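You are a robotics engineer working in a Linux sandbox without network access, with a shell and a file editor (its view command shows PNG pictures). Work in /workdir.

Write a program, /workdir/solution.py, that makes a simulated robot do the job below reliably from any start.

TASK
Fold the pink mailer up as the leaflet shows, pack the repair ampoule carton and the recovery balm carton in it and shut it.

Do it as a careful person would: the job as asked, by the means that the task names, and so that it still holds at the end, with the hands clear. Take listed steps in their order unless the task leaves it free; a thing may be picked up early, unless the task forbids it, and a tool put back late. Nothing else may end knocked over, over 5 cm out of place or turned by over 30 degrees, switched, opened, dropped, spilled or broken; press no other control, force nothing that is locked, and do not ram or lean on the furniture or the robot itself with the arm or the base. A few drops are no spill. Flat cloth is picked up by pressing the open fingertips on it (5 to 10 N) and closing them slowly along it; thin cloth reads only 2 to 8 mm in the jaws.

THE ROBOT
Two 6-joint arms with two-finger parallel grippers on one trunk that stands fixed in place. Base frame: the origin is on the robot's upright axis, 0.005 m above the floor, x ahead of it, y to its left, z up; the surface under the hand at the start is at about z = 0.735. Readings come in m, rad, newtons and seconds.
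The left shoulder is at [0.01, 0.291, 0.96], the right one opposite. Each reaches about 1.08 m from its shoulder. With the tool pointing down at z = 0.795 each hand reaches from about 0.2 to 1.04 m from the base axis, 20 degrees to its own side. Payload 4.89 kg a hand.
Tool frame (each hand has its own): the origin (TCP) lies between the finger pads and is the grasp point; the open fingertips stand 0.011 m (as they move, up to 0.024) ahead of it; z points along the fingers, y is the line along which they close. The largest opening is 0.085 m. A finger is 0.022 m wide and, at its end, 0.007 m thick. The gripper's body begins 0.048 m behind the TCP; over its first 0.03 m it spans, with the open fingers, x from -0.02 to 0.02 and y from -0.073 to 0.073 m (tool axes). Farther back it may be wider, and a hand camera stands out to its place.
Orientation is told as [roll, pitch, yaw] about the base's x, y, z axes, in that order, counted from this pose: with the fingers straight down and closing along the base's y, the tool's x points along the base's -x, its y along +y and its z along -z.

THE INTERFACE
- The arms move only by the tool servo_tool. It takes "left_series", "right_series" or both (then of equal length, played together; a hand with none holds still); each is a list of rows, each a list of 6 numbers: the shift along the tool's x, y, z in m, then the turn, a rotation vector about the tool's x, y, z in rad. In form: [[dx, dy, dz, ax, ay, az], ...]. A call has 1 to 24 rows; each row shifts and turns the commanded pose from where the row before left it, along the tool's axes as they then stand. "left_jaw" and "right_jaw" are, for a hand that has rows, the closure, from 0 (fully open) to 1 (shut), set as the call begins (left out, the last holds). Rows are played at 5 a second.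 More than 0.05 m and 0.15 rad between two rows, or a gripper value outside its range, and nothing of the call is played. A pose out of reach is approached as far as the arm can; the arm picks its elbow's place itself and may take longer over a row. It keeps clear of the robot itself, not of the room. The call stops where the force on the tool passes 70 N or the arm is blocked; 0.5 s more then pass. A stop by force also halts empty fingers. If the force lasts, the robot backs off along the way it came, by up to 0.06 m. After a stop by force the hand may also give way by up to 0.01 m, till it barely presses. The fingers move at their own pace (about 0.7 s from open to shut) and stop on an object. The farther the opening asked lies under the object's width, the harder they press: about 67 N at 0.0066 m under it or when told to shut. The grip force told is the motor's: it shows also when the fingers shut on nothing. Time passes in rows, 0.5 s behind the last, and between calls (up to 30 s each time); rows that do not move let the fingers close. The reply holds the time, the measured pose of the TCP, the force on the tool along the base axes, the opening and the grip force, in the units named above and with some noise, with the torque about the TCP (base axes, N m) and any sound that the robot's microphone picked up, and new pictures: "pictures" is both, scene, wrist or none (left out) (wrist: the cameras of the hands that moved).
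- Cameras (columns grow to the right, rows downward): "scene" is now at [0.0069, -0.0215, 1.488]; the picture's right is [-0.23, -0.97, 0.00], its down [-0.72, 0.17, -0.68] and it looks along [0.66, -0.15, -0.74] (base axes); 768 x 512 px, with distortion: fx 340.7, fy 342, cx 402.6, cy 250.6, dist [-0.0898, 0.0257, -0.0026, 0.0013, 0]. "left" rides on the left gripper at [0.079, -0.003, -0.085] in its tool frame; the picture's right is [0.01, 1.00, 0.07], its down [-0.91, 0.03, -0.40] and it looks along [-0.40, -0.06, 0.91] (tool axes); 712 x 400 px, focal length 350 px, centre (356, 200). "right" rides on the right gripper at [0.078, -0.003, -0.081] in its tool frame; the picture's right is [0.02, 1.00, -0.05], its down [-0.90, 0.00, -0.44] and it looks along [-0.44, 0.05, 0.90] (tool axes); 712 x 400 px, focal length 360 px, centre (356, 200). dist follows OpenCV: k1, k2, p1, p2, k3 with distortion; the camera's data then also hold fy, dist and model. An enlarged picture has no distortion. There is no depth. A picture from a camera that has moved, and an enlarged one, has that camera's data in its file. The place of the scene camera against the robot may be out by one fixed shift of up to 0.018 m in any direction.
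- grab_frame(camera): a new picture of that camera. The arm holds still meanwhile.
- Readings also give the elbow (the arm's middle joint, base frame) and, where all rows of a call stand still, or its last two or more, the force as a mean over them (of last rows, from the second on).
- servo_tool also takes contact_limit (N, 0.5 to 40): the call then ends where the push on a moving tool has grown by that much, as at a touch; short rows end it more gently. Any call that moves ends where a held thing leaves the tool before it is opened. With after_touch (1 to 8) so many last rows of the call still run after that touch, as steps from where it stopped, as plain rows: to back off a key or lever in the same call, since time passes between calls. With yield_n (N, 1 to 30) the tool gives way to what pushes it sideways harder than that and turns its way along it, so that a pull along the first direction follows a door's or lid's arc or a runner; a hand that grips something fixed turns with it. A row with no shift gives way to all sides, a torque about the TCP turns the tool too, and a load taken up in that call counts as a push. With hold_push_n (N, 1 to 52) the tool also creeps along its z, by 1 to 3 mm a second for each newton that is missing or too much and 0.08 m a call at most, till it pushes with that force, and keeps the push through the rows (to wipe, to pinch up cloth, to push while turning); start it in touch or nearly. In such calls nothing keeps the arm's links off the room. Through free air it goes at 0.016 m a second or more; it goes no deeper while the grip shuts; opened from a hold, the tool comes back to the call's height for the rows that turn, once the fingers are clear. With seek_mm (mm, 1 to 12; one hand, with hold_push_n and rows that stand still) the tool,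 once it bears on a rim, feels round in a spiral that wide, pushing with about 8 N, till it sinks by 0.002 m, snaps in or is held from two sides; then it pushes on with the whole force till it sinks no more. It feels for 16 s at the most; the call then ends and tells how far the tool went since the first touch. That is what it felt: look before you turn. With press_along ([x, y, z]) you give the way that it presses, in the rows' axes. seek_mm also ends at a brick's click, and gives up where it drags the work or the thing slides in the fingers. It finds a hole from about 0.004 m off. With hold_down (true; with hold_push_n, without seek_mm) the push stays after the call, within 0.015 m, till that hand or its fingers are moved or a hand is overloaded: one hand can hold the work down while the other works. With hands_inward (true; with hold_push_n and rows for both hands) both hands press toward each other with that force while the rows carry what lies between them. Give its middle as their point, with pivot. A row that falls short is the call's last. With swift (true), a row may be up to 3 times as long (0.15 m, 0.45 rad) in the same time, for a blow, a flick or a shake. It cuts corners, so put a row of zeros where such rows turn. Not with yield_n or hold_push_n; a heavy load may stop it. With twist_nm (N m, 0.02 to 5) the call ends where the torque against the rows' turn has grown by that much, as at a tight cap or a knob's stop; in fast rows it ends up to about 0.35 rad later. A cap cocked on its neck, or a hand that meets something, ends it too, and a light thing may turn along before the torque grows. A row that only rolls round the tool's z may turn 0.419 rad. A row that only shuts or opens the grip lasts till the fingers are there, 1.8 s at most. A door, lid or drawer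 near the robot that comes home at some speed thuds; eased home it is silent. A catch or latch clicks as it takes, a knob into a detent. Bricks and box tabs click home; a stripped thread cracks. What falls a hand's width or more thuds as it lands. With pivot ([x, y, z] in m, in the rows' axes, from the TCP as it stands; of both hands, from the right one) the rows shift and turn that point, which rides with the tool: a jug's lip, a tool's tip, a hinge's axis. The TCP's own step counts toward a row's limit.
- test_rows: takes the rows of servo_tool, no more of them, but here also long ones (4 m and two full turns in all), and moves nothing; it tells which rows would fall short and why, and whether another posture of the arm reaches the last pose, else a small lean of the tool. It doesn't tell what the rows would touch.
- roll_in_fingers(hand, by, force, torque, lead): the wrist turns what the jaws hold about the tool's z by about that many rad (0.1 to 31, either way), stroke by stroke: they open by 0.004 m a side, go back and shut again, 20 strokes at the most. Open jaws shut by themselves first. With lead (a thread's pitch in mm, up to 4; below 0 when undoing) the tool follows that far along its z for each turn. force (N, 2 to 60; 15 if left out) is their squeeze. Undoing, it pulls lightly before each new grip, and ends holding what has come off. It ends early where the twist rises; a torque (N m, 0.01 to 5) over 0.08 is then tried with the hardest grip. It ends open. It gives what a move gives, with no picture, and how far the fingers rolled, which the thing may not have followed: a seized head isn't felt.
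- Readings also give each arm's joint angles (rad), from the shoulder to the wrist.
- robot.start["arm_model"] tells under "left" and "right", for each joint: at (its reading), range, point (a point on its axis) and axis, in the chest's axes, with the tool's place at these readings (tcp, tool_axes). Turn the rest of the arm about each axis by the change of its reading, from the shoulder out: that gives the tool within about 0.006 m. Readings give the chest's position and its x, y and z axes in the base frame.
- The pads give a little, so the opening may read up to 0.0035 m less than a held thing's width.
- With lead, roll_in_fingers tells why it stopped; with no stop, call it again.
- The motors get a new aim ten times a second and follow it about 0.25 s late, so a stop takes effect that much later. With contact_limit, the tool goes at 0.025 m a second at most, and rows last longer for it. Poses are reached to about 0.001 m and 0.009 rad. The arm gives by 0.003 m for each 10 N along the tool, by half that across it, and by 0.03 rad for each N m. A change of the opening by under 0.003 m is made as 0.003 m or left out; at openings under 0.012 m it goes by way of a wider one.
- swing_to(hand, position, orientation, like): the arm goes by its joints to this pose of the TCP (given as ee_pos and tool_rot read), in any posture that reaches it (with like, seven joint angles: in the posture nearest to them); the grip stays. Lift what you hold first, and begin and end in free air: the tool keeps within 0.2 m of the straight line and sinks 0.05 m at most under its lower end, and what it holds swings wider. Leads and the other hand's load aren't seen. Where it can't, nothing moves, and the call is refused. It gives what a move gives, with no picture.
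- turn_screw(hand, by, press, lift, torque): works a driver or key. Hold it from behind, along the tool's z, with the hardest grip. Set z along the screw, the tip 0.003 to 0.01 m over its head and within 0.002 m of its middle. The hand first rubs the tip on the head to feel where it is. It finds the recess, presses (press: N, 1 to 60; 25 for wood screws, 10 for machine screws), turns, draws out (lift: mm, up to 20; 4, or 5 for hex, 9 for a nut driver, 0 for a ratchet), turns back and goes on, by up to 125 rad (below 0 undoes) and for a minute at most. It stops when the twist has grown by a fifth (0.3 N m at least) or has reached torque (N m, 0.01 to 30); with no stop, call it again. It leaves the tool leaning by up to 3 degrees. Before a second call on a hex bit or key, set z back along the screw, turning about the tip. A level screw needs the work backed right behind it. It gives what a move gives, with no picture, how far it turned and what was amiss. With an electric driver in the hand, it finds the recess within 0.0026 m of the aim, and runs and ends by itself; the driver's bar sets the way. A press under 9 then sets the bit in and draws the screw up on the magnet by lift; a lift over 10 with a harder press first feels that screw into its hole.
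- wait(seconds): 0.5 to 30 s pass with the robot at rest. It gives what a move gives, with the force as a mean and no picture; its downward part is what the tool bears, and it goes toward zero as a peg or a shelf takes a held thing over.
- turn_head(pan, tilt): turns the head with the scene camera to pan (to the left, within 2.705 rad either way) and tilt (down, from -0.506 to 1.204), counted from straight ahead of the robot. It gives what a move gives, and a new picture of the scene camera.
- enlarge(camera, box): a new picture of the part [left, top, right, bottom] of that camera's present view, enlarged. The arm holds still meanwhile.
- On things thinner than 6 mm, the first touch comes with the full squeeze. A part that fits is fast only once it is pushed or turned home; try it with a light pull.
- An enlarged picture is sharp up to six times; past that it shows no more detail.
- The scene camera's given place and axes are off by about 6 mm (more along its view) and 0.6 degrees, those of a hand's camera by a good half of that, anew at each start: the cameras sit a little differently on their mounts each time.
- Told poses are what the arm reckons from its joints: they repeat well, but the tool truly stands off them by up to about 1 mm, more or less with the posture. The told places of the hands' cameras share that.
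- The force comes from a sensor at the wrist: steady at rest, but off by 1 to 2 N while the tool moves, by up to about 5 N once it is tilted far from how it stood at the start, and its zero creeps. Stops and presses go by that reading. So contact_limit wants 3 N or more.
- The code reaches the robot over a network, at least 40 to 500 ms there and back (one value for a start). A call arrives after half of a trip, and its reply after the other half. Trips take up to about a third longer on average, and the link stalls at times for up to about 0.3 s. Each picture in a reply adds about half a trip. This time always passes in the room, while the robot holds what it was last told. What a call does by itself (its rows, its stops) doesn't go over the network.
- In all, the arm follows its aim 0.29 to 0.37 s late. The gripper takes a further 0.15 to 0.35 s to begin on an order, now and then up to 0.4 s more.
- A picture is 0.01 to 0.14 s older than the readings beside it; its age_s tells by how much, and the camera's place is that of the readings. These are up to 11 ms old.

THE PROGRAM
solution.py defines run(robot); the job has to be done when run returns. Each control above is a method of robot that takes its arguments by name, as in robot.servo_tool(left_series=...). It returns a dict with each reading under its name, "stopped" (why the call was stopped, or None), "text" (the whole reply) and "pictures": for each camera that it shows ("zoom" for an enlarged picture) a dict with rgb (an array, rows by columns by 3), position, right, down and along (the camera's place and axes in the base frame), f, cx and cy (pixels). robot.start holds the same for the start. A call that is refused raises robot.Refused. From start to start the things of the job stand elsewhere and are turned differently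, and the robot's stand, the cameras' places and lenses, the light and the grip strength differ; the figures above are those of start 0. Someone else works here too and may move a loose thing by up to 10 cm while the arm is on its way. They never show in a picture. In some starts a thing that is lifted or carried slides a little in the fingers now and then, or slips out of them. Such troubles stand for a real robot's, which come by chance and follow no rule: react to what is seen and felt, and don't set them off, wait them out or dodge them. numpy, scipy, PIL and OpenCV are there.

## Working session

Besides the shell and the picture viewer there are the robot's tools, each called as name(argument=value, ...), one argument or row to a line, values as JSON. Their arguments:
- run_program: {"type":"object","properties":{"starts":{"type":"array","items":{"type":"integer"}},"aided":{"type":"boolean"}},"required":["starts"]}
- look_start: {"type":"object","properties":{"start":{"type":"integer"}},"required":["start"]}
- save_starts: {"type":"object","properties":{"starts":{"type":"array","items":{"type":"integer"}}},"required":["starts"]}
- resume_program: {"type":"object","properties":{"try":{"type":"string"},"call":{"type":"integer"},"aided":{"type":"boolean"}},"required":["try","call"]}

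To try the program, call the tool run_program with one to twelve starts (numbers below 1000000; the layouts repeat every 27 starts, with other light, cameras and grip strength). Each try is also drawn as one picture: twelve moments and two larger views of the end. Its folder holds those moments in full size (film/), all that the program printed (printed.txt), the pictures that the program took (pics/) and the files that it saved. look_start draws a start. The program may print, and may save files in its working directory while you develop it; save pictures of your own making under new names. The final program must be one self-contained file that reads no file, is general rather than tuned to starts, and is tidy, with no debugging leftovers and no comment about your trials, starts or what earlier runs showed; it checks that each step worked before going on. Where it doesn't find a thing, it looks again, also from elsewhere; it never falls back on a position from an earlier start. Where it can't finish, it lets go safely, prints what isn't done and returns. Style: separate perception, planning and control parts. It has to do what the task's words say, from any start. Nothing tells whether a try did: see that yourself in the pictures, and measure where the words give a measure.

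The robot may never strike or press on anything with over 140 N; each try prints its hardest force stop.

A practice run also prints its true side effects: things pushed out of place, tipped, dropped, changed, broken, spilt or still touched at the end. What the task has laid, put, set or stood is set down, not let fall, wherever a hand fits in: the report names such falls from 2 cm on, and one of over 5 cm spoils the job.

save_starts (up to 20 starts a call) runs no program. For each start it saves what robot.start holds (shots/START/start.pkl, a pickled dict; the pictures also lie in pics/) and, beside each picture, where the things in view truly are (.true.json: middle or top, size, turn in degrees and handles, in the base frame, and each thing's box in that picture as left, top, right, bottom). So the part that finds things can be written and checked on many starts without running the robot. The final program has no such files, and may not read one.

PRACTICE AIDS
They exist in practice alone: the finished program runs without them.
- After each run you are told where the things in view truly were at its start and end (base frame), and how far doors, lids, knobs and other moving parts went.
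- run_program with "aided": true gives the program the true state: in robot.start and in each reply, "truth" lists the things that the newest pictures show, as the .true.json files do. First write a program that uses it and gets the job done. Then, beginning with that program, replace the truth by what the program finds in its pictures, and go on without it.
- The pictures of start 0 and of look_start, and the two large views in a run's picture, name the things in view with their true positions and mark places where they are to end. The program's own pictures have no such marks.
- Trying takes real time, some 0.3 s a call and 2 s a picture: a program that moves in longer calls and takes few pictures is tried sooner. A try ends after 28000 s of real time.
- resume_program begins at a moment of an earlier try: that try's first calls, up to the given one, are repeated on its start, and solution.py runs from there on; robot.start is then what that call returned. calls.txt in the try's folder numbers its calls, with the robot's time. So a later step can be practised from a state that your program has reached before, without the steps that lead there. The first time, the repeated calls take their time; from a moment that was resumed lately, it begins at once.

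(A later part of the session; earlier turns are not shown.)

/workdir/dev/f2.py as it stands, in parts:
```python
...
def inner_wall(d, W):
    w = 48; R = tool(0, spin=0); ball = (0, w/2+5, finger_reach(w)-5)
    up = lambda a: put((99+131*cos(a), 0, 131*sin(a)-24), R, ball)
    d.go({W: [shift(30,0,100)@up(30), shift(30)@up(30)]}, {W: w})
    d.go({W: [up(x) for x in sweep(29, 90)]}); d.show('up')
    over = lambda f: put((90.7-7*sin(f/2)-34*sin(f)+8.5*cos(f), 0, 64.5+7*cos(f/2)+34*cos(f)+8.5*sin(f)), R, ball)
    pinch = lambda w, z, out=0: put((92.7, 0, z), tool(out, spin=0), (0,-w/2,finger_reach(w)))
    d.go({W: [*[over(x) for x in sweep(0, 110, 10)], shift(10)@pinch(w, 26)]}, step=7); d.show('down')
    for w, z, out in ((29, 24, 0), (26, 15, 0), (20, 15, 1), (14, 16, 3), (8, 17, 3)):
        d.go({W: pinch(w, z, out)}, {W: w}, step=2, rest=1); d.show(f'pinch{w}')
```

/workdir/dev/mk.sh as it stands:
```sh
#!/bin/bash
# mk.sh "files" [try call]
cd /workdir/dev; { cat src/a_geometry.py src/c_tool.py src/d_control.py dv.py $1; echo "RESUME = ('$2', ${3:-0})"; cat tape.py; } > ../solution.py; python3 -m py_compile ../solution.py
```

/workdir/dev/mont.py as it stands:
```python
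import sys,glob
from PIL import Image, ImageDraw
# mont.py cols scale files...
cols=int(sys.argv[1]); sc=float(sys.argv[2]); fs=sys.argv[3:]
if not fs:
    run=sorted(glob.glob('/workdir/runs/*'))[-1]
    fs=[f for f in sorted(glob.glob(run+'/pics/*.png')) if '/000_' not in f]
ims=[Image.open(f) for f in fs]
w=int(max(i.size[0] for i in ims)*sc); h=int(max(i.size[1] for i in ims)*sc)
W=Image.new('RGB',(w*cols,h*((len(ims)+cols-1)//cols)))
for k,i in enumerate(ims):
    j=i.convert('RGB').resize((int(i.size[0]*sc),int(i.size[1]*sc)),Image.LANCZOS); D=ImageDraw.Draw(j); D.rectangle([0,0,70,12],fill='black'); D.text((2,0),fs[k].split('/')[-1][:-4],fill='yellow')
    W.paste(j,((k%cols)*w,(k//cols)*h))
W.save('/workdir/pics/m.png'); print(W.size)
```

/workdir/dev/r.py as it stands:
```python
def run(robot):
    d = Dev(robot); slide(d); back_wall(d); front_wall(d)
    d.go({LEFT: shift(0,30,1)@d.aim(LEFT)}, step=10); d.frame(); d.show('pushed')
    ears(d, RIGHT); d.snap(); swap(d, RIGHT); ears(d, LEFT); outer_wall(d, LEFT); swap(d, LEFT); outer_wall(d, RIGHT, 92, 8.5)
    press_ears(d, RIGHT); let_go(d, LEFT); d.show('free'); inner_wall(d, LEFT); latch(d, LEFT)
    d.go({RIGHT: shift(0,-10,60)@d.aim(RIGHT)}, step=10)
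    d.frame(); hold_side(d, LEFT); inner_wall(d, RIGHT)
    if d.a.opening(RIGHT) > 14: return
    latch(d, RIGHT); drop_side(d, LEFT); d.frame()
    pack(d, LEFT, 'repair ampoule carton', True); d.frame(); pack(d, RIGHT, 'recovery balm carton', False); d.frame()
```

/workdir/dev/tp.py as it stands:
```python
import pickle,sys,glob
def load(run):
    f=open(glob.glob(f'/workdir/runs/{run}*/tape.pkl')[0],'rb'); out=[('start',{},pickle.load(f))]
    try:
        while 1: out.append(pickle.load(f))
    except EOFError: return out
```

resume_program(
  try="021_start0",
  call=92,
  aided=true,
)

```text
start 0: the program ran to its end; ended at 331 s after 80 calls; force stops 0; side effects: none; picture: runs/025_start0/film.png
truly, at the start (base frame, m): pink mailer middle [0.665, -0.172, 0.736], turned -99.0 degrees; repair ampoule carton middle [0.768, 0.091, 0.744], turned -83.0 degrees; pink mailer inside top [0.669, -0.173, 0.738], turned -99.0 degrees; recovery balm carton middle [0.621, -0.568, 0.744], turned -71.0 degrees; pink mailer left front ear middle [0.601, -0.049, 0.736], turned to -0.0 degrees (shut 90.0, open 0.0); pink mailer left inner wall middle [0.697, 0.017, 0.736], turned to 0.0 degrees (shut 90.0, open 0.0); pink mailer left wall top middle [0.691, -0.017, 0.736], turned to 0.0 degrees (shut 90.0, open 0.0); pink mailer left outer wall middle [0.685, -0.051, 0.736], turned to -0.0 degrees (shut 90.0, open 0.0); pink mailer right inner wall middle [0.634, -0.361, 0.736], turned to 0.0 degrees (shut 90.0, open 0.0); pink mailer right wall top middle [0.639, -0.328, 0.736], turned to 0.0 degrees (shut 90.0, open 0.0); pink mailer front wall middle [0.581, -0.158, 0.736], turned to 0.0 degrees (shut 90.0, open 0.0); pink mailer right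 outer wall middle [0.645, -0.293, 0.736], turned to -0.0 degrees (shut 90.0, open 0.0); pink mailer right front ear middle [0.564, -0.268, 0.736], turned to -0.0 degrees (shut 90.0, open 0.0); pink mailer left back ear middle [0.767, -0.076, 0.736], turned to 0.0 degrees (shut 90.0, open 0.0); pink mailer right back ear middle [0.73, -0.296, 0.736], turned to 0.0 degrees (shut 90.0, open 0.0); pink mailer right lid wing middle [0.816, -0.301, 0.736], turned to 0.0 degrees (shut 90.0, open 0.0)
truly, at the end (base frame, m): pink mailer middle [0.642, -0.184, 0.736], turned -102.0 degrees; repair ampoule carton middle [0.63, -0.184, 0.747], turned -10.0 degrees; pink mailer inside top [0.646, -0.185, 0.738], turned -102.0 degrees; recovery balm carton middle [0.627, -0.181, 0.765], turned 168.0 degrees; pink mailer right wall top middle [0.616, -0.312, 0.789], turned to 39.6 degrees (shut 90.0, open 0.0); pink mailer right inner wall middle [0.622, -0.285, 0.806], turned to 61.9 degrees (shut 90.0, open 0.0); pink mailer left wall top middle [0.668, -0.056, 0.788], turned to 48.1 degrees (shut 90.0, open 0.0); pink mailer left inner wall middle [0.662, -0.084, 0.803], turned to 60.3 degrees (shut 90.0, open 0.0); pink mailer right lid wing middle [0.71, -0.302, 0.846], turned to 14.2 degrees (shut 90.0, open 0.0); pink mailer right front ear middle [0.575, -0.266, 0.774], turned to 73.7 degrees (shut 90.0, open 0.0); pink mailer left front ear middle [0.613, -0.086, 0.774], turned to 84.6 degrees (shut 90.0, open 0.0); pink mailer right outer wall middle [0.62, -0.293, 0.761], turned to 50.7 degrees (shut 90.0, open 0.0); pink mailer left outer wall middle [0.664, -0.075, 0.76], turned to 49.9 degrees (shut 90.0, open 0.0); pink mailer left lid wing middle [0.756, -0.102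, 0.844], turned to 0.0 degrees (shut 90.0, open 0.0); pink mailer right back ear middle [0.666, -0.286, 0.772], turned to 71.1 degrees (shut 90.0, open 0.0); pink mailer left back ear middle [0.702, -0.102, 0.773], turned to 79.0 degrees (shut 90.0, open 0.0)
truly, parts that move: pink mailer left front ear turns from 90 (shut) to 0 (open) degrees: -0 at the start, -0 to 89.5 on the way, 84.6 at the end; pink mailer left inner wall turns from 90 (shut) to 0 (open) degrees: 0 at the start, 0 to 110.8 on the way, 60.3 at the end; pink mailer left wall top turns from 90 (shut) to 0 (open) degrees: 0 at the start, 0 to 95.9 on the way, 48.1 at the end; pink mailer left outer wall turns from 90 (shut) to 0 (open) degrees: -0 at the start, -0 to 90.1 on the way, 49.9 at the end; pink mailer right inner wall turns from 90 (shut) to 0 (open) degrees: 0 at the start, 0 to 110.1 on the way, 61.9 at the end; pink mailer right wall top turns from 90 (shut) to 0 (open) degrees: 0 at the start, 0 to 71.5 on the way, 39.6 at the end; pink mailer front wall turns from 90 (shut) to 0 (open) degrees: 0 at the start, 0 to 91.2 on the way, 60.5 at the end; pink mailer right outer wall turns from 90 (shut) to 0 (open) degrees: -0 at the start, -0 to 90.3 on the way, 50.7 at the end
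: lF0,0,2 w0.0 rF0,-1,5 w25.5 FW=90 RFE=86 RWing=12 @-2,1,-0 y0.2 t0
108 top60: lF2,-2,13 w0.0 rF-0,-1,5 w25.5  @-2,1,-0 y0.2 t0
109 top54: lF3,-4,23 w0.0 rF0,-1,4 w25.5  @-2,1,-0 y0.2 t0
110 top80: lF-0,0,-0 w0.0 rF-0,-0,5 w25.5 RBE=85 RFE=84 @-3,1,-0 y0.6 t0
115 holding: lF-1,-2,3 w9.3 rF-0,0,0 w25.5 BW=82 FW=82 LIW=110 L=-1 RBE=74 RFE=74 RWing=14 @1,0,-0 y0.0 t0
117 up: lF-2,-2,2 w9.3 rF1,-0,0 w47.7 RBE=89 RFE=89 RIW=4 ROW=89 RWT=4 @1,0,-0 y-0.0 t0
118 down: lF-1,-3,2 w9.3 rF-1,0,2 w48.0 RIW=66 ROW=90 RWT=72 @1,0,-0 y-0.1 t0
119 pinch29: lF-4,-2,2 w9.3 rF2,0,1 w29.7 RIW=81 RWT=71 @0,0,-0 y-0.0 t0
  !120 STOP stopped in row 5 (right hand): the held thing left the tool; the comma
121 pinch26: lF-1,-2,2 w9.3 rF0,0,3 w25.5 RIW=92 @-0,-0,-0 y-0.0 t0
122 pinch20: lF-3,-3,2 w9.3 rF2,0,1 w18.0 RIW=100 RWT=69 @-1,-0,-0 y-0.1 t0
123 pinch14: lF-2,-2,2 w9.3 rF1,0,-0 w13.2 RIW=106 @0,0,-0 y-0.0 t0
124 pinch8: lF1,-2,4 w9.3 rF-3,0,-3 w10.5 RIW=110 @1,0,1 y-0.0 t0
127 open: lF-1,-3,2 w9.3 rF0,0,0 w0.0 RBE=79 RFE=79 RIW=65 ROW=47 RWT=40 @0,0,-0 y-0.0 t0
128 top68: lF-1,-2,3 w9.3 rF1,-0,3 w0.0 RIW=73 RWT=45 @0,0,-0 y-0.0 t0
129 top60: lF-1,-2,2 w9.3 rF-0,-4,18 w0.0 RBE=81 RFE=81 RIW=77 ROW=48 RWT=41 @-0,0,-0 y0.0 t0
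130 top54: lF-1,-1,2 w9.3 rF-2,-7,30 w0.0 RBE=83 RFE=84 RIW=82 ROW=50 RWT=36 @-0,0,-0 y0.0 t0
131 top80: lF-1,-2,2 w9.3 rF0,1,0 w0.0 RBE=79 RFE=79 RIW=68 ROW=48 RWT=40 @0,0,-0 y-0.0 t0
48.0 50.0 50.4 0.1
48.0 47.0 47.7 0.6
48.0 44.0 46.800000000000004 20.6
48.0 41.0 46.5 35.8
144 placed: lF0,0,0 w46.5 LIW=110 RIW=62 @0,0,-0 y-0.0 t0
145 snap : BW=82 FW=82 LBE=90 LFE=90 LIW=110 LOW=90 LWT=69 L=-1 RBE=79 RFE=79 RIW=62 ROW=48 @0,0,-0 y-0.0 t0
146 open: lF0,0,0 w52.5 BW=73 FW=61 LBE=79 LFE=85 LIW=60 LOW=50 RBE=72 RFE=74 RWT=40 @-0,-0,-0 y-0.2 t0
154 pushed: lF-3,-9,22 w0.0 BW=70 LWT=48 RBE=71 @1,13,-0 y-0.2 t0
157 snap : LBE=79 LFE=85 LIW=60 LOW=50 LWT=48 RBE=71 RFE=74 RIW=62 RWing=14 ROW=48 RWT=39 @1,13,-0 y-0.7 t0
[ 3.8  0.8 13.2] -11.0 0
41.0 43.0 42.9 0.0
41.0 40.0 40.800000000000004 4.3
41.0 37.0 39.9 24.4
41.0 34.0 38.4 30.3
  !167 STOP stopped in row 4 (right hand): the force on the tool changed by as muc
167 placed: rF-0,1,1 w38.4 BW=70 FW=60 L=-1 ROW=51 @-0,0,-0 y0.5 t0
168 snap : BW=70 FW=60 LBE=79 LFE=85 LIW=60 LOW=50 LWT=48 L=-1 RBE=71 RFE=74 RIW=62 ROW=51 @-0,0,-0 y0.5 t0
169 open: rF-0,0,0 w45.3  @-0,0,-0 y0.5 t0
172 snap : LBE=79 LFE=85 LIW=60 LOW=50 LWT=48 RBE=71 RFE=74 RIW=62 RWing=14 ROW=51 RWT=40 @-0,0,-0 y-0.0 t0
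[  0.2 -15.3  31.2] 168.0 0
```

```bash
cd /workdir; head -14 runs/025_start0/printed.txt; echo ----; grep -n -A22 "free" runs/021_start0/printed.txt | head -40; echo ---; cat runs/022_start0/printed.txt | head -40; echo; cat runs/023_start0/printed.txt | head -30
```

```text
92 snap : BW=84 FW=90 LFE=90 LIW=1 LOW=42 LWT=1 L=-3 RBE=89 RFE=85 RIW=1 RWing=9 ROW=37 RWT=1 @-0,1,-0 y0.2 t0
94 free: lF1,1,1 w30.0 rF-0,-1,10 w26.1  @-0,1,-0 y0.2 t0
96 up: lF-1,0,0 w48.0 rF-0,-0,10 w26.1 LIW=3 LOW=88 LWT=4 RWing=8 @-0,1,-0 y0.2 t0
97 down: lF1,-0,2 w48.3 rF-1,-0,9 w26.1 LIW=55 LOW=90 LWT=94 @-1,1,-0 y0.3 t0
98 pinch29: lF2,0,1 w29.1 rF1,-0,9 w26.7 BW=85 LIW=60 LOW=89 LWT=95 RBE=92 RFE=88 @2,1,-0 y0.2 t0
99 pinch26: lF3,-1,5 w26.4 rF1,-0,9 w26.7 LIW=66 @2,1,-0 y0.2 t0
100 pinch20: lF2,-0,4 w20.4 rF-0,-0,9 w26.7 FW=91 LIW=86 LWT=82 L=-4 RBE=91 RFE=87 @1,1,-0 y0.3 t0
101 pinch14: lF1,2,2 w13.2 rF-1,-0,9 w26.7 LIW=106 LWT=70 RBE=90 @0,1,-0 y0.3 t0
  !102 STOP stopped in row 3 (left hand): the held thing left the tool; the comman
103 pinch8: lF-1,1,-3 w10.8 rF1,-1,4 w25.5 BW=84 LIW=109 LOW=90 L=-3 RBE=88 RWing=11 @-2,1,1 y0.5 t0
106 open: lF0,0,-0 w0.0 rF0,-1,5 w25.5  @-2,1,-0 y0.2 t0
107 top68: lF0,0,2 w0.0 rF0,-1,5 w25.5 FW=90 RFE=86 RWing=12 @-2,1,-0 y0.2 t0
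108 top60: lF2,-2,13 w0.0 rF-0,-1,5 w25.5  @-2,1,-0 y0.2 t0
109 top54: lF3,-4,23 w0.0 rF0,-1,4 w25.5  @-2,1,-0 y0.2 t0
----
26:94 free: lF1,1,1 w30.0 rF-1,-1,10 w26.1  @-0,1,-0 y0.2 t0
27-96 up: lF-1,0,1 w38.1 rF-1,-0,9 w26.1 LIW=4 LOW=88 LWT=4 RBE=92 RFE=87 RWing=7 @2,1,-0 y0.3 t0
28-97 over40: lF-2,-1,1 w38.1 rF1,-0,10 w26.1 LIW=13 LOW=90 LWT=20 @1,1,1 y0.2 t1
29-98 over80: lF-2,1,3 w38.4 rF-1,-0,10 w26.1 LWT=55 @2,1,-0 y0.3 t0
30-99 over110: lF-1,-0,3 w38.4 rF-0,-1,10 w26.1 LIW=10 LWT=93 @2,1,-0 y0.3 t0
31-100 down: lF1,0,3 w38.4 rF-0,-0,9 w26.1 BW=85 LIW=50 LWT=96 RWing=6 @2,1,-0 y0.3 t0
32-101 snap : BW=85 FW=91 LFE=90 LIW=49 LOW=90 LWT=95 RBE=92 RFE=88 RIW=1 RWing=6 ROW=37 RWT=1 @2,1,-0 y0.3 t0
33-102 pinch30: lF3,1,0 w30.0 rF-0,-1,9 w26.7 LIW=54 LWT=97 @2,1,-0 y0.3 t0
34-103 pinch22: lF3,1,-0 w22.5 rF-0,-1,9 w26.7 LIW=64 @2,1,-0 y0.3 t0
35-104 pinch16: lF2,-0,2 w20.1 rF-0,-0,8 w26.7 LIW=76 LOW=89 LWT=89 RBE=90 RFE=86 @-1,1,1 y0.3 t0
36-  !105 STOP stopped in row 2 (left hand): the held thing left the tool; the comman
37-105 pinch12: lF-1,0,0 w10.8 rF1,-1,4 w25.5 BW=84 FW=89 LIW=110 LOW=90 LWT=69 RWing=10 @0,1,-0 y0.3 t0
38-106 pinch8: lF-1,-0,0 w9.3 rF1,-1,5 w25.5 LWT=71 RBE=89 RFE=85 @-1,1,-0 y0.3 t0
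39-107 snap : BW=83 FW=89 LFE=90 LIW=109 LOW=90 LWT=71 RBE=89 RFE=85 RIW=1 RWing=10 ROW=37 RWT=1 @-1,1,-0 y0.3 t0
---
107 snap : BW=83 FW=89 LFE=90 LIW=109 LOW=90 LWT=71 RBE=89 RFE=85 RIW=1 RWing=10 ROW=37 RWT=1 @-1,1,-0 y0.3 t0
108 open13: lF0,0,0 w13.2 rF1,-1,5 w25.5 LIW=103 LWT=76 @-1,1,-0 y0.3 t0
109 open18: lF0,-0,0 w18.0 rF1,-1,5 w25.5  @-1,1,-0 y0.3 t0
110 open26: lF0,0,0 w26.1 rF1,-1,5 w25.5  @-1,1,-0 y0.3 t0
113 top70: lF-0,0,0 w0.0 rF1,-1,6 w25.5 LIW=102 LWT=78 L=-2 @-1,1,-0 y0.3 t0
114 top68: lF-0,0,1 w0.0 rF0,-2,5 w25.5  @-1,1,-0 y0.3 t0
  !115 heard: click, click
115 top66: lF0,-0,3 w0.0 rF1,-2,5 w25.5 LIW=99 LWT=80 @-1,1,-0 y0.3 t0
116 top64: lF-0,-1,6 w0.0 rF1,-1,5 w25.5 RWing=9 @-1,1,-0 y0.3 t0
117 top62: lF-0,-2,10 w0.0 rF1,-1,4 w25.5  @-1,1,-0 y0.3 t0
118 top60: lF1,-3,14 w0.0 rF1,-1,4 w25.5 LIW=98 LWT=82 @-1,1,-0 y0.3 t0
119 top56: lF0,-4,20 w0.0 rF0,-1,4 w25.5 LIW=90 LWT=90 @-1,1,-0 y0.3 t0
120 top80: lF0,0,-0 w0.0 rF1,-1,4 w25.5 LWT=89 @-1,1,-0 y0.3 t0
122 snap : BW=86 FW=89 LOW=90 LWT=89 L=-2 RBE=79 RFE=83 RIW=1 RWing=13 ROW=34 RWT=1 @1,4,-0 y2.1 t0

122 snap : BW=86 FW=89 LOW=90 LWT=89 L=-2 RBE=79 RFE=83 RIW=1 RWing=13 ROW=34 RWT=1 @1,4,-0 y2.1 t0
125 holding: lF-1,-2,3 w9.6 rF0,0,0 w25.5 LFE=90 LIW=91 @2,-0,-0 y-0.1 t0
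127 up: lF-2,-3,2 w9.6 rF1,0,0 w37.5 RBE=89 RFE=89 RIW=6 ROW=87 RWT=6 @1,-0,1 y-0.3 t0
128 over40: lF-4,-2,2 w9.6 rF2,0,0 w37.5 LOW=90 RBE=90 RIW=13 ROW=90 RWT=19 @1,-0,1 y0.1 t1
129 over80: lF-3,-2,2 w9.6 rF1,0,2 w38.1 L=1 RWT=50 @1,-0,-0 y0.1 t0
130 over110: lF-2,-2,2 w9.6 rF1,0,2 w37.5 RIW=11 RWT=81 @1,0,-0 y0.1 t0
131 down: lF-4,-2,2 w9.6 rF4,-1,7 w38.4 BW=88 RIW=33 RWT=100 @0,0,-0 y-0.0 t0
132 snap : BW=88 FW=89 LFE=90 LIW=91 LOW=90 LWT=89 RBE=90 RFE=90 RIW=33 RWing=13 ROW=90 RWT=100 @0,0,-0 y-0.0 t0
133 pinch30: lF-7,-3,2 w9.6 rF4,1,6 w27.6 RIW=47 @-1,0,-0 y0.2 t0
134 pinch22: lF-7,-3,2 w9.6 rF4,1,6 w20.4 RIW=59 @-1,0,-0 y0.3 t0
135 pinch16: lF-5,-3,2 w9.6 rF3,-0,6 w19.2 RIW=63 ROW=89 RWT=98 @-0,0,-0 y0.3 t0
136 pinch12: lF-3,-3,1 w9.6 rF2,-0,6 w18.0 RIW=71 RWT=92 @1,0,-0 y0.1 t0
137 pinch8: lF-0,-2,0 w9.6 rF-0,-2,8 w17.7 RIW=75 RWT=89 @1,-0,-0 y0.1 t0
138 snap : FW=89 LFE=90 LIW=91 LOW=90 LWT=89 RBE=89 RFE=89 RIW=75 RWing=13 ROW=89 RWT=89 @1,-0,-0 y0.1 t0
141 open: lF-3,-2,2 w9.6 rF2,-1,4 w6.0 RBE=84 RFE=85 RIW=35 ROW=47 RWT=60 @1,1,-0 y0.3 t0
142 top68: lF-6,-2,2 w9.6 rF8,0,8 w6.3 RBE=82 RFE=84 RIW=22 ROW=40 RWT=85 @-1,0,-0 y0.4 t0
143 top60: lF-7,-2,3 w9.6 rF4,-0,4 w6.0 RBE=82 RIW=27 ROW=36 RWT=92 @-1,1,-0 y0.1 t0
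  !144 STOP stopped in row 1 (right hand): the held thing left the tool; the comma
144 top54: lF-3,-3,2 w9.6 rF0,0,2 w0.0 RBE=85 RIW=51 ROW=39 RWT=71 @1,0,-0 y0.1 t0
145 top80: lF-2,-3,2 w9.6 rF-0,0,0 w0.0 RBE=83 RIW=45 ROW=41 RWT=65 @1,0,-0 y0.0 t0
  !152 STOP stopped in row 1 (left hand): the held thing left the tool; the comman
152 grip: lF1,1,-0 w46.5 BW=88 RIW=40 RWT=56 @-0,0,-0 y0.1 t0
48.0 1.1
  !153 left hand out of reach, approached as far as the arm can: row 5 (row 5: joint 6 at its end (1 is at the shoulder); short by 0.009 m and 0.052 rad)
  !154 left hand out of reach, approached as far as the arm can: row 1 (row 1: joint 6 at its end (1 is at the shoulder); short by 0.008 m and 0.052 rad)
  !155 left hand out of reach, approached as far as the arm can: row 2 (row 2: joint 6 at its end (1 is at the shoulder); short by 0.003 m and 0.035 rad)
155 placed: lF1,1,-0 w45.9 LWT=88 @0,0,-0 y0.0 t0
156 snap : LIW=92 LOW=90 LWT=88 RBE=83 RFE=84 RIW=40 RWing=13 ROW=40 RWT=56 @0,0,-0 y0.0 t0
157 open: lF0,1,-0 w51.9  @0,0,-0 y0.0 t0
  !158 left hand out of reach, approached as far as the arm can: row 1 (row 1: joint 6 at its end (1 is at the shoulder); short by 0.021 m and 0.14 rad)
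```

```bash
cd /workdir; ls runs/025_start0/pics | grep png; python3 dev/mont.py 2 1 runs/025_start0/pics/*zoom*.png
```

```text
126_zoom.png
175_scene.png
186_zoom.png
199_zoom.png
200_scene.png
211_zoom.png
215_zoom.png
(1536, 1536)
```

```bash
cd /workdir/dev; python3 - <<'E'
s=open('f2.py').read()
s=s.replace("(14, 16, 3), (8, 17, 3))","(14, 20, 2), (14, 22, -1), (7, 22, -1), (7,16,-1), (7,10,-1), (7,4,-1), (7,-2,-1), (7,15,-1))")
open('f2.py','w').write(s)
E
./mk.sh "f1.py f2.py f3.py r.py" 021_start0 92
```

```text
(no output)
```

resume_program(
  try="021_start0",
  call=92,
  aided=true,
)

```text
start 0: the program ran to its end; ended at 353 s after 91 calls; force stops 1, the hardest at 77 N; side effects: care balm was dropped, not set down; recovery balm carton was let fall 7 cm into its place; picture: runs/026_start0/film.png
truly, at the start (base frame, m): pink mailer middle [0.665, -0.172, 0.736], turned -99.0 degrees; repair ampoule carton middle [0.768, 0.091, 0.744], turned -83.0 degrees; pink mailer inside top [0.669, -0.173, 0.738], turned -99.0 degrees; recovery balm carton middle [0.621, -0.568, 0.744], turned -71.0 degrees; pink mailer left front ear middle [0.601, -0.049, 0.736], turned to -0.0 degrees (shut 90.0, open 0.0); pink mailer left inner wall middle [0.697, 0.017, 0.736], turned to 0.0 degrees (shut 90.0, open 0.0); pink mailer left wall top middle [0.691, -0.017, 0.736], turned to 0.0 degrees (shut 90.0, open 0.0); pink mailer left outer wall middle [0.685, -0.051, 0.736], turned to -0.0 degrees (shut 90.0, open 0.0); pink mailer right inner wall middle [0.634, -0.361, 0.736], turned to 0.0 degrees (shut 90.0, open 0.0); pink mailer right wall top middle [0.639, -0.328, 0.736], turned to 0.0 degrees (shut 90.0, open 0.0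); pink mailer front wall middle [0.581, -0.158, 0.736], turned to 0.0 degrees (shut 90.0, open 0.0); pink mailer right outer wall middle [0.645, -0.293, 0.736], turned to -0.0 degrees (shut 90.0, open 0.0); pink mailer right front ear middle [0.564, -0.268, 0.736], turned to -0.0 degrees (shut 90.0, open 0.0); pink mailer left back ear middle [0.767, -0.076, 0.736], turned to 0.0 degrees (shut 90.0, open 0.0); pink mailer right back ear middle [0.73, -0.296, 0.736], turned to 0.0 degrees (shut 90.0, open 0.0); pink mailer right lid wing middle [0.816, -0.301, 0.736], turned to 0.0 degrees (shut 90.0, open 0.0)
truly, at the end (base frame, m): pink mailer middle [0.668, -0.056, 0.736], turned -100.0 degrees; repair ampoule carton middle [0.691, -0.027, 0.747], turned -11.0 degrees; pink mailer inside top [0.672, -0.057, 0.738], turned -100.0 degrees; recovery balm carton middle [0.626, -0.194, 0.744], turned 166.0 degrees; pink mailer tuck flap middle [0.689, -0.06, 0.928], turned to -0.1 degrees (shut 90.0, open 0.0); pink mailer left lid wing middle [0.727, 0.038, 0.85], turned to -0.0 degrees (shut 90.0, open 0.0); pink mailer left wall top middle [0.683, 0.03, 0.799], turned to 90.6 degrees (shut 90.0, open 0.0); pink mailer lid middle [0.709, -0.064, 0.85], turned to 15.4 degrees (shut 90.0, open 0.0); pink mailer left inner wall middle [0.682, 0.026, 0.768], turned to 88.7 degrees (shut 90.0, open 0.0); pink mailer left outer wall middle [0.684, 0.033, 0.768], turned to 89.6 degrees (shut 90.0, open 0.0); pink mailer front wall middle [0.615, -0.047, 0.767], turned to 90.1 degrees (shut 90.0, open 0.0); pink mailer back wall middle [0.721, -0.066, 0.768], turned to 89.0 degrees (shut 90.0, open 0.0); pink mailer right wall top middle [0.652, -0.143, 0.799], turned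 to 90.1 degrees (shut 90.0, open 0.0); pink mailer right lid wing middle [0.685, -0.163, 0.849], turned to 14.7 degrees (shut 90.0, open 0.0); pink mailer right front ear middle [0.623, -0.137, 0.766], turned to 89.5 degrees (shut 90.0, open 0.0); pink mailer right inner wall middle [0.653, -0.139, 0.768], turned to 89.3 degrees (shut 90.0, open 0.0)
truly, parts that move: pink mailer left front ear turns from 90 (shut) to 0 (open) degrees: -0 at the start, -0 to -0 on the way, -0 at the end; pink mailer left inner wall turns from 90 (shut) to 0 (open) degrees: 0 at the start, 0 to 110.3 on the way, 88.7 at the end; pink mailer left wall top turns from 90 (shut) to 0 (open) degrees: 0 at the start, 0 to 96.4 on the way, 90.6 at the end; pink mailer left outer wall turns from 90 (shut) to 0 (open) degrees: -0 at the start, -0 to 90.4 on the way, 89.6 at the end; pink mailer right inner wall turns from 90 (shut) to 0 (open) degrees: 0 at the start, 0 to 109.4 on the way, 89.3 at the end; pink mailer right wall top turns from 90 (shut) to 0 (open) degrees: 0 at the start, 0 to 98.9 on the way, 90.1 at the end; pink mailer front wall turns from 90 (shut) to 0 (open) degrees: 0 at the start, 0 to 91.2 on the way, 90.1 at the end; pink mailer right outer wall turns from 90 (shut) to 0 (open) degrees: -0 at the start, -0 to 90.4 on the way, 89.6 at the end
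.6 rF1,0,0 w47.7 BW=87 RBE=89 RFE=89 RIW=4 ROW=88 RWT=4 @1,-0,1 y-0.1 t0
123 down: lF-1,-2,2 w9.6 rF-0,0,2 w48.0 RIW=42 ROW=90 RWT=99 @1,0,-0 y0.0 t0
124 pinch29: lF-4,-2,2 w9.6 rF2,0,0 w29.7 RIW=53 @1,-0,-0 y-0.1 t0
  !125 STOP stopped in row 5 (right hand): the held thing left the tool; the comma
126 pinch26: lF-1,-2,2 w9.6 rF1,-2,8 w26.1 RIW=60 @0,0,-0 y0.0 t0
127 pinch20: lF-0,-3,2 w9.6 rF-3,1,6 w21.9 RIW=76 ROW=89 RWT=88 @0,-0,-0 y0.0 t0
128 pinch14: lF-2,-3,2 w9.6 rF0,1,-0 w13.2 RIW=104 RWT=70 @0,-0,1 y0.0 t0
129 pinch14: lF-2,-3,2 w9.6 rF1,0,-0 w13.2  @0,-0,1 y0.0 t1
130 pinch7: lF1,-3,2 w9.6 rF-3,0,-1 w9.3 RIW=109 ROW=90 @1,-0,1 y-0.0 t1
131 pinch7: lF1,-2,2 w9.6 rF-3,-1,11 w9.3 RWT=72 @1,-0,-0 y-0.1 t0
  !132 heard: click, click
132 pinch7: lF1,-1,2 w9.6 rF-3,-5,22 w9.6 BW=88 RIW=100 RWT=80 @1,-0,-0 y-0.1 t0
133 pinch7: lF1,-2,2 w9.6 rF-2,-4,26 w9.6  @1,-0,-0 y-0.1 t0
134 pinch7: lF1,-2,2 w9.6 rF-2,-4,26 w9.3 RIW=98 RWing=9 RWT=82 @1,-0,-0 y-0.1 t0
135 pinch7: lF1,-3,4 w9.6 rF-2,1,-2 w9.3  @1,-1,3 y-0.7 t1
138 open: lF-2,-3,2 w9.6 rF0,0,0 w0.0 RIW=97 RWing=11 @0,0,-0 y-0.0 t0
139 top68: lF-1,-3,2 w9.6 rF0,-0,0 w0.0 BW=89 @0,0,-0 y-0.0 t0
140 top60: lF-1,-2,2 w9.6 rF-0,-3,13 w0.0 RWT=83 @0,0,-0 y-0.0 t0
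141 top54: lF-1,-1,2 w9.6 rF-1,-6,24 w0.0 RIW=86 RWT=94 @0,0,-0 y-0.0 t0
142 top80: lF-1,-2,2 w9.6 rF0,-0,0 w0.0 RWT=93 @0,0,-0 y-0.0 t0
48.0 50.0 50.7 0.1
48.0 47.0 47.7 0.0
48.0 44.0 46.800000000000004 20.0
48.0 41.0 45.900000000000006 33.1
  !155 STOP stopped in row 5 (left hand): the force on the tool changed by as much
155 placed: lF0,0,-0 w45.9 LWT=92 @42,-1,-0 y-9.4 t0
156 snap : BW=90 FW=90 LIW=88 LOW=90 LWT=92 RFE=90 RIW=86 RWing=11 ROW=90 RWT=93 @42,-1,-0 y-9.4 t0
157 open: lF0,0,-0 w52.8 L=-2 @42,-3,-0 y-8.9 t0
165 pushed: lF-0,-2,2 w0.0 L=-0 RBE=90 @4,5,-0 y-13.2 t0
168 snap : LIW=88 LOW=90 LWT=92 RBE=90 RFE=90 RIW=86 RWing=11 ROW=90 RWT=93 @4,5,-0 y-13.2 t0
[-41.    0.5  42.2] -17.0 43
41.0 43.0 43.2 0.1
41.0 40.0 40.800000000000004 1.7
41.0 37.0 39.9 23.4
41.0 34.0 38.4 34.5
  !178 STOP stopped in row 2 (right hand): the force on the tool passed its limit 
178 placed: rF1,-1,8 w38.7 FW=90 LIW=89 LWT=91 L=38 RIW=89 RWing=19 RWT=90 @-140,-24,20 y8.0 t21
179 snap : FW=90 LIW=89 LWT=91 L=38 RBE=90 RFE=90 RIW=89 RWing=19 ROW=90 RWT=90 @-140,-24,21 y8.0 t21
180 open: rF0,-0,4 w45.6 L=28 RWing=17 @-139,-26,17 y9.0 t17
183 snap : BW=89 FW=90 LIW=89 LOW=90 LWT=91 L=15 RFE=90 RIW=89 RWing=15 RWT=90 @-137,-22,-0 y12.8 t0
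[ 6.3 -7.1 10.2] 166.0 0
```

```bash
cd /workdir; head -32 runs/026_start0/printed.txt | tail -26; python3 dev/mont.py 2 0.8 $(ls runs/026_start0/pics/*zoom*.png | tail -4)
```

```text
100 pinch20: lF1,2,7 w21.9 rF0,0,9 w26.7 LIW=78 LWT=87 @1,1,-0 y0.2 t0
101 pinch14: lF3,0,0 w12.3 rF-0,-0,9 w26.7 FW=91 LIW=107 LWT=70 @2,1,-0 y0.6 t0
102 pinch14: lF1,0,-0 w12.3 rF0,-0,8 w26.7 RBE=91 @2,1,1 y0.3 t0
103 pinch7: lF4,1,-0 w9.6 rF-1,-0,9 w26.7 LIW=110 LOW=90 RFE=86 @1,1,1 y0.2 t1
104 pinch7: lF2,-2,10 w9.6 rF-1,0,8 w26.7 RBE=89 @0,1,-0 y0.2 t0
105 pinch7: lF1,-6,22 w9.3 rF-1,0,8 w26.7  @0,1,-0 y0.2 t0
106 pinch7: lF-0,-8,31 w9.6 rF-1,-0,8 w26.7 LIW=108 LWT=72 @0,1,-0 y0.2 t0
  !107 heard: click, click
107 pinch7: lF-2,-12,41 w9.6 rF-1,-0,7 w26.4 LIW=99 LWT=81 @0,1,-0 y0.2 t0
108 pinch7: lF2,-2,8 w9.6 rF-1,-0,9 w26.7 BW=86 LWT=82 RWing=5 @0,1,-0 y0.3 t0
111 open: lF0,0,0 w0.0 rF-0,-1,9 w26.7 LIW=97 RWing=4 @0,1,-0 y0.2 t0
112 top68: lF-0,-0,2 w0.0 rF-1,-1,8 w26.7  @0,1,-0 y0.2 t0
113 top60: lF0,-3,16 w0.0 rF-1,-0,8 w26.7 LIW=92 LWT=88 @0,1,-0 y0.2 t0
114 top54: lF-0,-6,25 w0.0 rF-1,-1,7 w26.7 LIW=86 LWT=94 @0,1,-0 y0.2 t0
115 top80: lF0,-0,0 w0.0 rF-0,-1,8 w26.7 LWT=93 @0,1,-0 y0.3 t0
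120 holding: lF-1,-3,3 w9.6 rF-0,-0,0 w25.5 LIW=88 L=-2 RBE=80 RFE=85 RWing=11 @1,-0,-0 y0.0 t0
122 up: lF-2,-2,2 w9.6 rF1,0,0 w47.7 BW=87 RBE=89 RFE=89 RIW=4 ROW=88 RWT=4 @1,-0,1 y-0.1 t0
123 down: lF-1,-2,2 w9.6 rF-0,0,2 w48.0 RIW=42 ROW=90 RWT=99 @1,0,-0 y0.0 t0
124 pinch29: lF-4,-2,2 w9.6 rF2,0,0 w29.7 RIW=53 @1,-0,-0 y-0.1 t0
  !125 STOP stopped in row 5 (right hand): the held thing left the tool; the comma
126 pinch26: lF-1,-2,2 w9.6 rF1,-2,8 w26.1 RIW=60 @0,0,-0 y0.0 t0
127 pinch20: lF-0,-3,2 w9.6 rF-3,1,6 w21.9 RIW=76 ROW=89 RWT=88 @0,-0,-0 y0.0 t0
128 pinch14: lF-2,-3,2 w9.6 rF0,1,-0 w13.2 RIW=104 RWT=70 @0,-0,1 y0.0 t0
129 pinch14: lF-2,-3,2 w9.6 rF1,0,-0 w13.2  @0,-0,1 y0.0 t1
130 pinch7: lF1,-3,2 w9.6 rF-3,0,-1 w9.3 RIW=109 ROW=90 @1,-0,1 y-0.0 t1
131 pinch7: lF1,-2,2 w9.6 rF-3,-1,11 w9.3 RWT=72 @1,-0,-0 y-0.1 t0
(1228, 818)
```

View /workdir/pics/m.png

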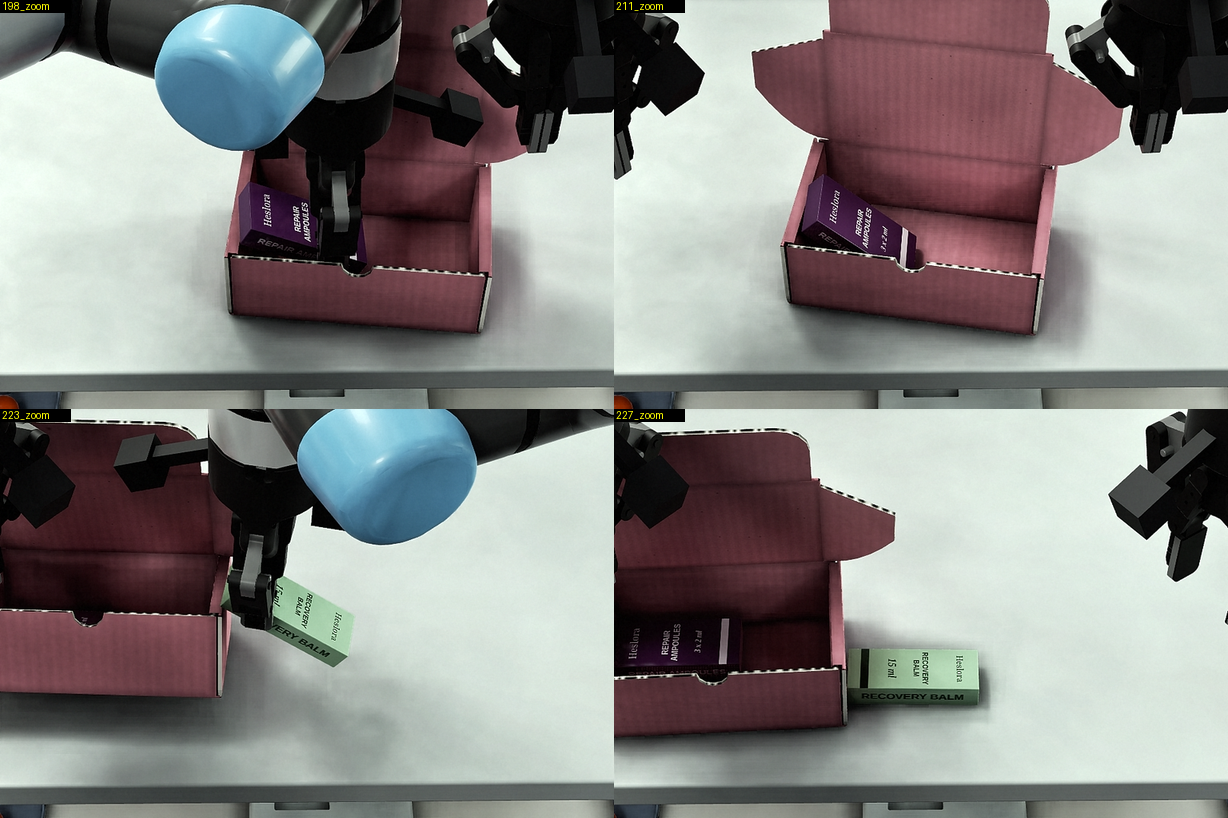

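```bash
cd /workdir/dev; python3 - <<'E'
from tp import load
import numpy as np
T=load('026')
for i in list(range(148,160))+list(range(171,181)):
    n,k,r=T[i]; h='left' if i<165 else 'right'
    t=[t for t in r.get('truth',[]) if ('ampoule' if i<165 else 'balm') in t['name']]
    m=[t for t in r.get('truth',[]) if t['name']=='pink mailer']
    print(i,n,len(k.get(h+'_series',[])),r.get(h+'_ee_pos'),r.get(h+'_tool_rot'),r.get(h+'_width'),r.get(h+'_grasp_force'),r.get(h+'_force'),[(x['centre'],x['tilt']) for x in t],[x['centre'] for x in m])
print(t)
E
```

```text
148 servo_tool 4 [0.7418, 0.088, 0.7603] [0.003, -0.267, 0.126] 0.0729 0.1 [-0.6, 0.8, 1.5] [([0.768, 0.091, 0.744], 0)] [[0.631, -0.186, 0.736]]
149 servo_tool 4 [0.7418, 0.0881, 0.7601] [0.003, -0.267, 0.126] 0.0507 0.1 [-0.8, 0.5, 1.6] [([0.768, 0.091, 0.744], 0)] [[0.631, -0.186, 0.736]]
150 servo_tool 4 [0.7418, 0.0881, 0.7601] [0.003, -0.267, 0.126] 0.0477 0.0 [-0.9, 0.6, 1.4] [([0.769, 0.091, 0.744], 0)] [[0.631, -0.186, 0.736]]
151 servo_tool 4 [0.7418, 0.0881, 0.7604] [0.002, -0.267, 0.126] 0.0468 20.0 [-0.6, 0.6, 1.8] [([0.769, 0.091, 0.744], 0)] [[0.631, -0.186, 0.736]]
152 servo_tool 4 [0.7417, 0.0881, 0.7605] [0.003, -0.267, 0.126] 0.0459 33.1 [-0.7, 0.7, 1.6] [([0.769, 0.091, 0.744], 0)] [[0.631, -0.186, 0.736]]
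153 servo_tool 12 [0.6174, -0.1978, 0.8536] [-0.004, 0.033, 1.391] 0.0459 32.5 [1.4, 17.6, -5.7] [([0.621, -0.178, 0.829], 17)] [[0.622, -0.228, 0.736]]
154 servo_tool 5 [0.6167, -0.2035, 0.8122] [-0.01, -0.016, 1.398] 0.0459 33.7 [1.0, -1.5, 8.5] [([0.62, -0.182, 0.801], 12)] [[0.622, -0.227, 0.739]]
155 servo_tool 5 [0.6161, -0.2014, 0.7965] [-0.001, -0.007, 1.398] 0.0459 38.0 [0.1, -0.3, -0.2] [([0.619, -0.183, 0.792], 27)] [[0.622, -0.227, 0.736]]
156 enlarge 0 None None None None None [([0.619, -0.183, 0.792], 27)] [[0.622, -0.227, 0.736]]
157 servo_tool 1 [0.6162, -0.2013, 0.7968] [-0.003, -0.009, 1.396] 0.0528 0.0 [0.0, -0.1, -0.4] [([0.619, -0.182, 0.776], 43)] [[0.62, -0.227, 0.736]]
158 servo_tool 2 [0.6156, -0.1974, 0.8503] [0.005, -0.031, 1.401] 0.0528 0.1 [2.5, 6.5, -19.2] [([0.619, -0.182, 0.776], 43)] [[0.62, -0.227, 0.736]]
159 servo_tool 12 [0.6051, -0.1813, 0.8567] [-0.002, -0.138, -0.169] 0.0 53.6 [-0.2, -0.3, 0.9] [([0.619, -0.182, 0.776], 43)] [[0.62, -0.227, 0.736]]
171 servo_tool 4 [0.5945, -0.5772, 0.7631] [-0.002, -0.267, 0.326] 0.0651 0.1 [0.2, 0.0, 1.3] [([0.621, -0.568, 0.744], 0)] [[0.635, -0.191, 0.736]]
172 servo_tool 4 [0.5945, -0.5773, 0.7629] [-0.002, -0.267, 0.326] 0.0432 0.1 [0.1, -0.1, 1.0] [([0.621, -0.568, 0.744], 0)] [[0.635, -0.191, 0.736]]
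173 servo_tool 4 [0.5945, -0.5773, 0.7629] [-0.002, -0.267, 0.326] 0.0408 1.7 [0.1, -0.5, 1.0] [([0.621, -0.569, 0.744], 0)] [[0.635, -0.191, 0.736]]
174 servo_tool 4 [0.5945, -0.5773, 0.7631] [-0.002, -0.267, 0.328] 0.0399 23.4 [0.6, -0.1, 1.6] [([0.621, -0.568, 0.744], 0)] [[0.635, -0.191, 0.736]]
175 servo_tool 4 [0.5944, -0.5773, 0.7633] [-0.002, -0.267, 0.328] 0.0384 34.5 [0.9, -0.7, 3.9] [([0.621, -0.568, 0.744], 0)] [[0.635, -0.191, 0.736]]
176 servo_tool 19 [0.6269, -0.1684, 0.8606] [0.002, 0.005, -1.974] 0.0384 34.3 [0.0, -0.5, 1.1] [([0.619, -0.188, 0.835], 16)] [[0.66, -0.053, 0.736]]
177 servo_tool 5 [0.6311, -0.1685, 0.842] [0.093, 0.052, -1.978] 0.0387 35.7 [-13.1, -6.5, 65.7] [([0.626, -0.186, 0.813], 30)] [[0.666, -0.053, 0.754]]
178 servo_tool 5 [0.6332, -0.1685, 0.8431] [0.108, 0.057, -1.977] 0.0387 35.5 [-1.2, -0.3, 8.0] [([0.63, -0.186, 0.813], 34)] [[0.668, -0.053, 0.756]]
179 enlarge 0 None None None None None [([0.629, -0.187, 0.813], 34)] [[0.668, -0.053, 0.757]]
180 servo_tool 1 [0.6337, -0.1691, 0.8464] [0.119, 0.063, -1.977] 0.0456 0.4 [-0.3, -0.4, 4.2] [([0.626, -0.193, 0.744], 0)] [[0.665, -0.053, 0.753]]
[{'name': 'recovery balm carton', 'centre': [0.626, -0.193, 0.744], 'size': [0.041, 0.097, 0.019], 'yaw': 166.0, 'tilt': 0, 'foot_top_z': [0.735, 0.753]}]
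```

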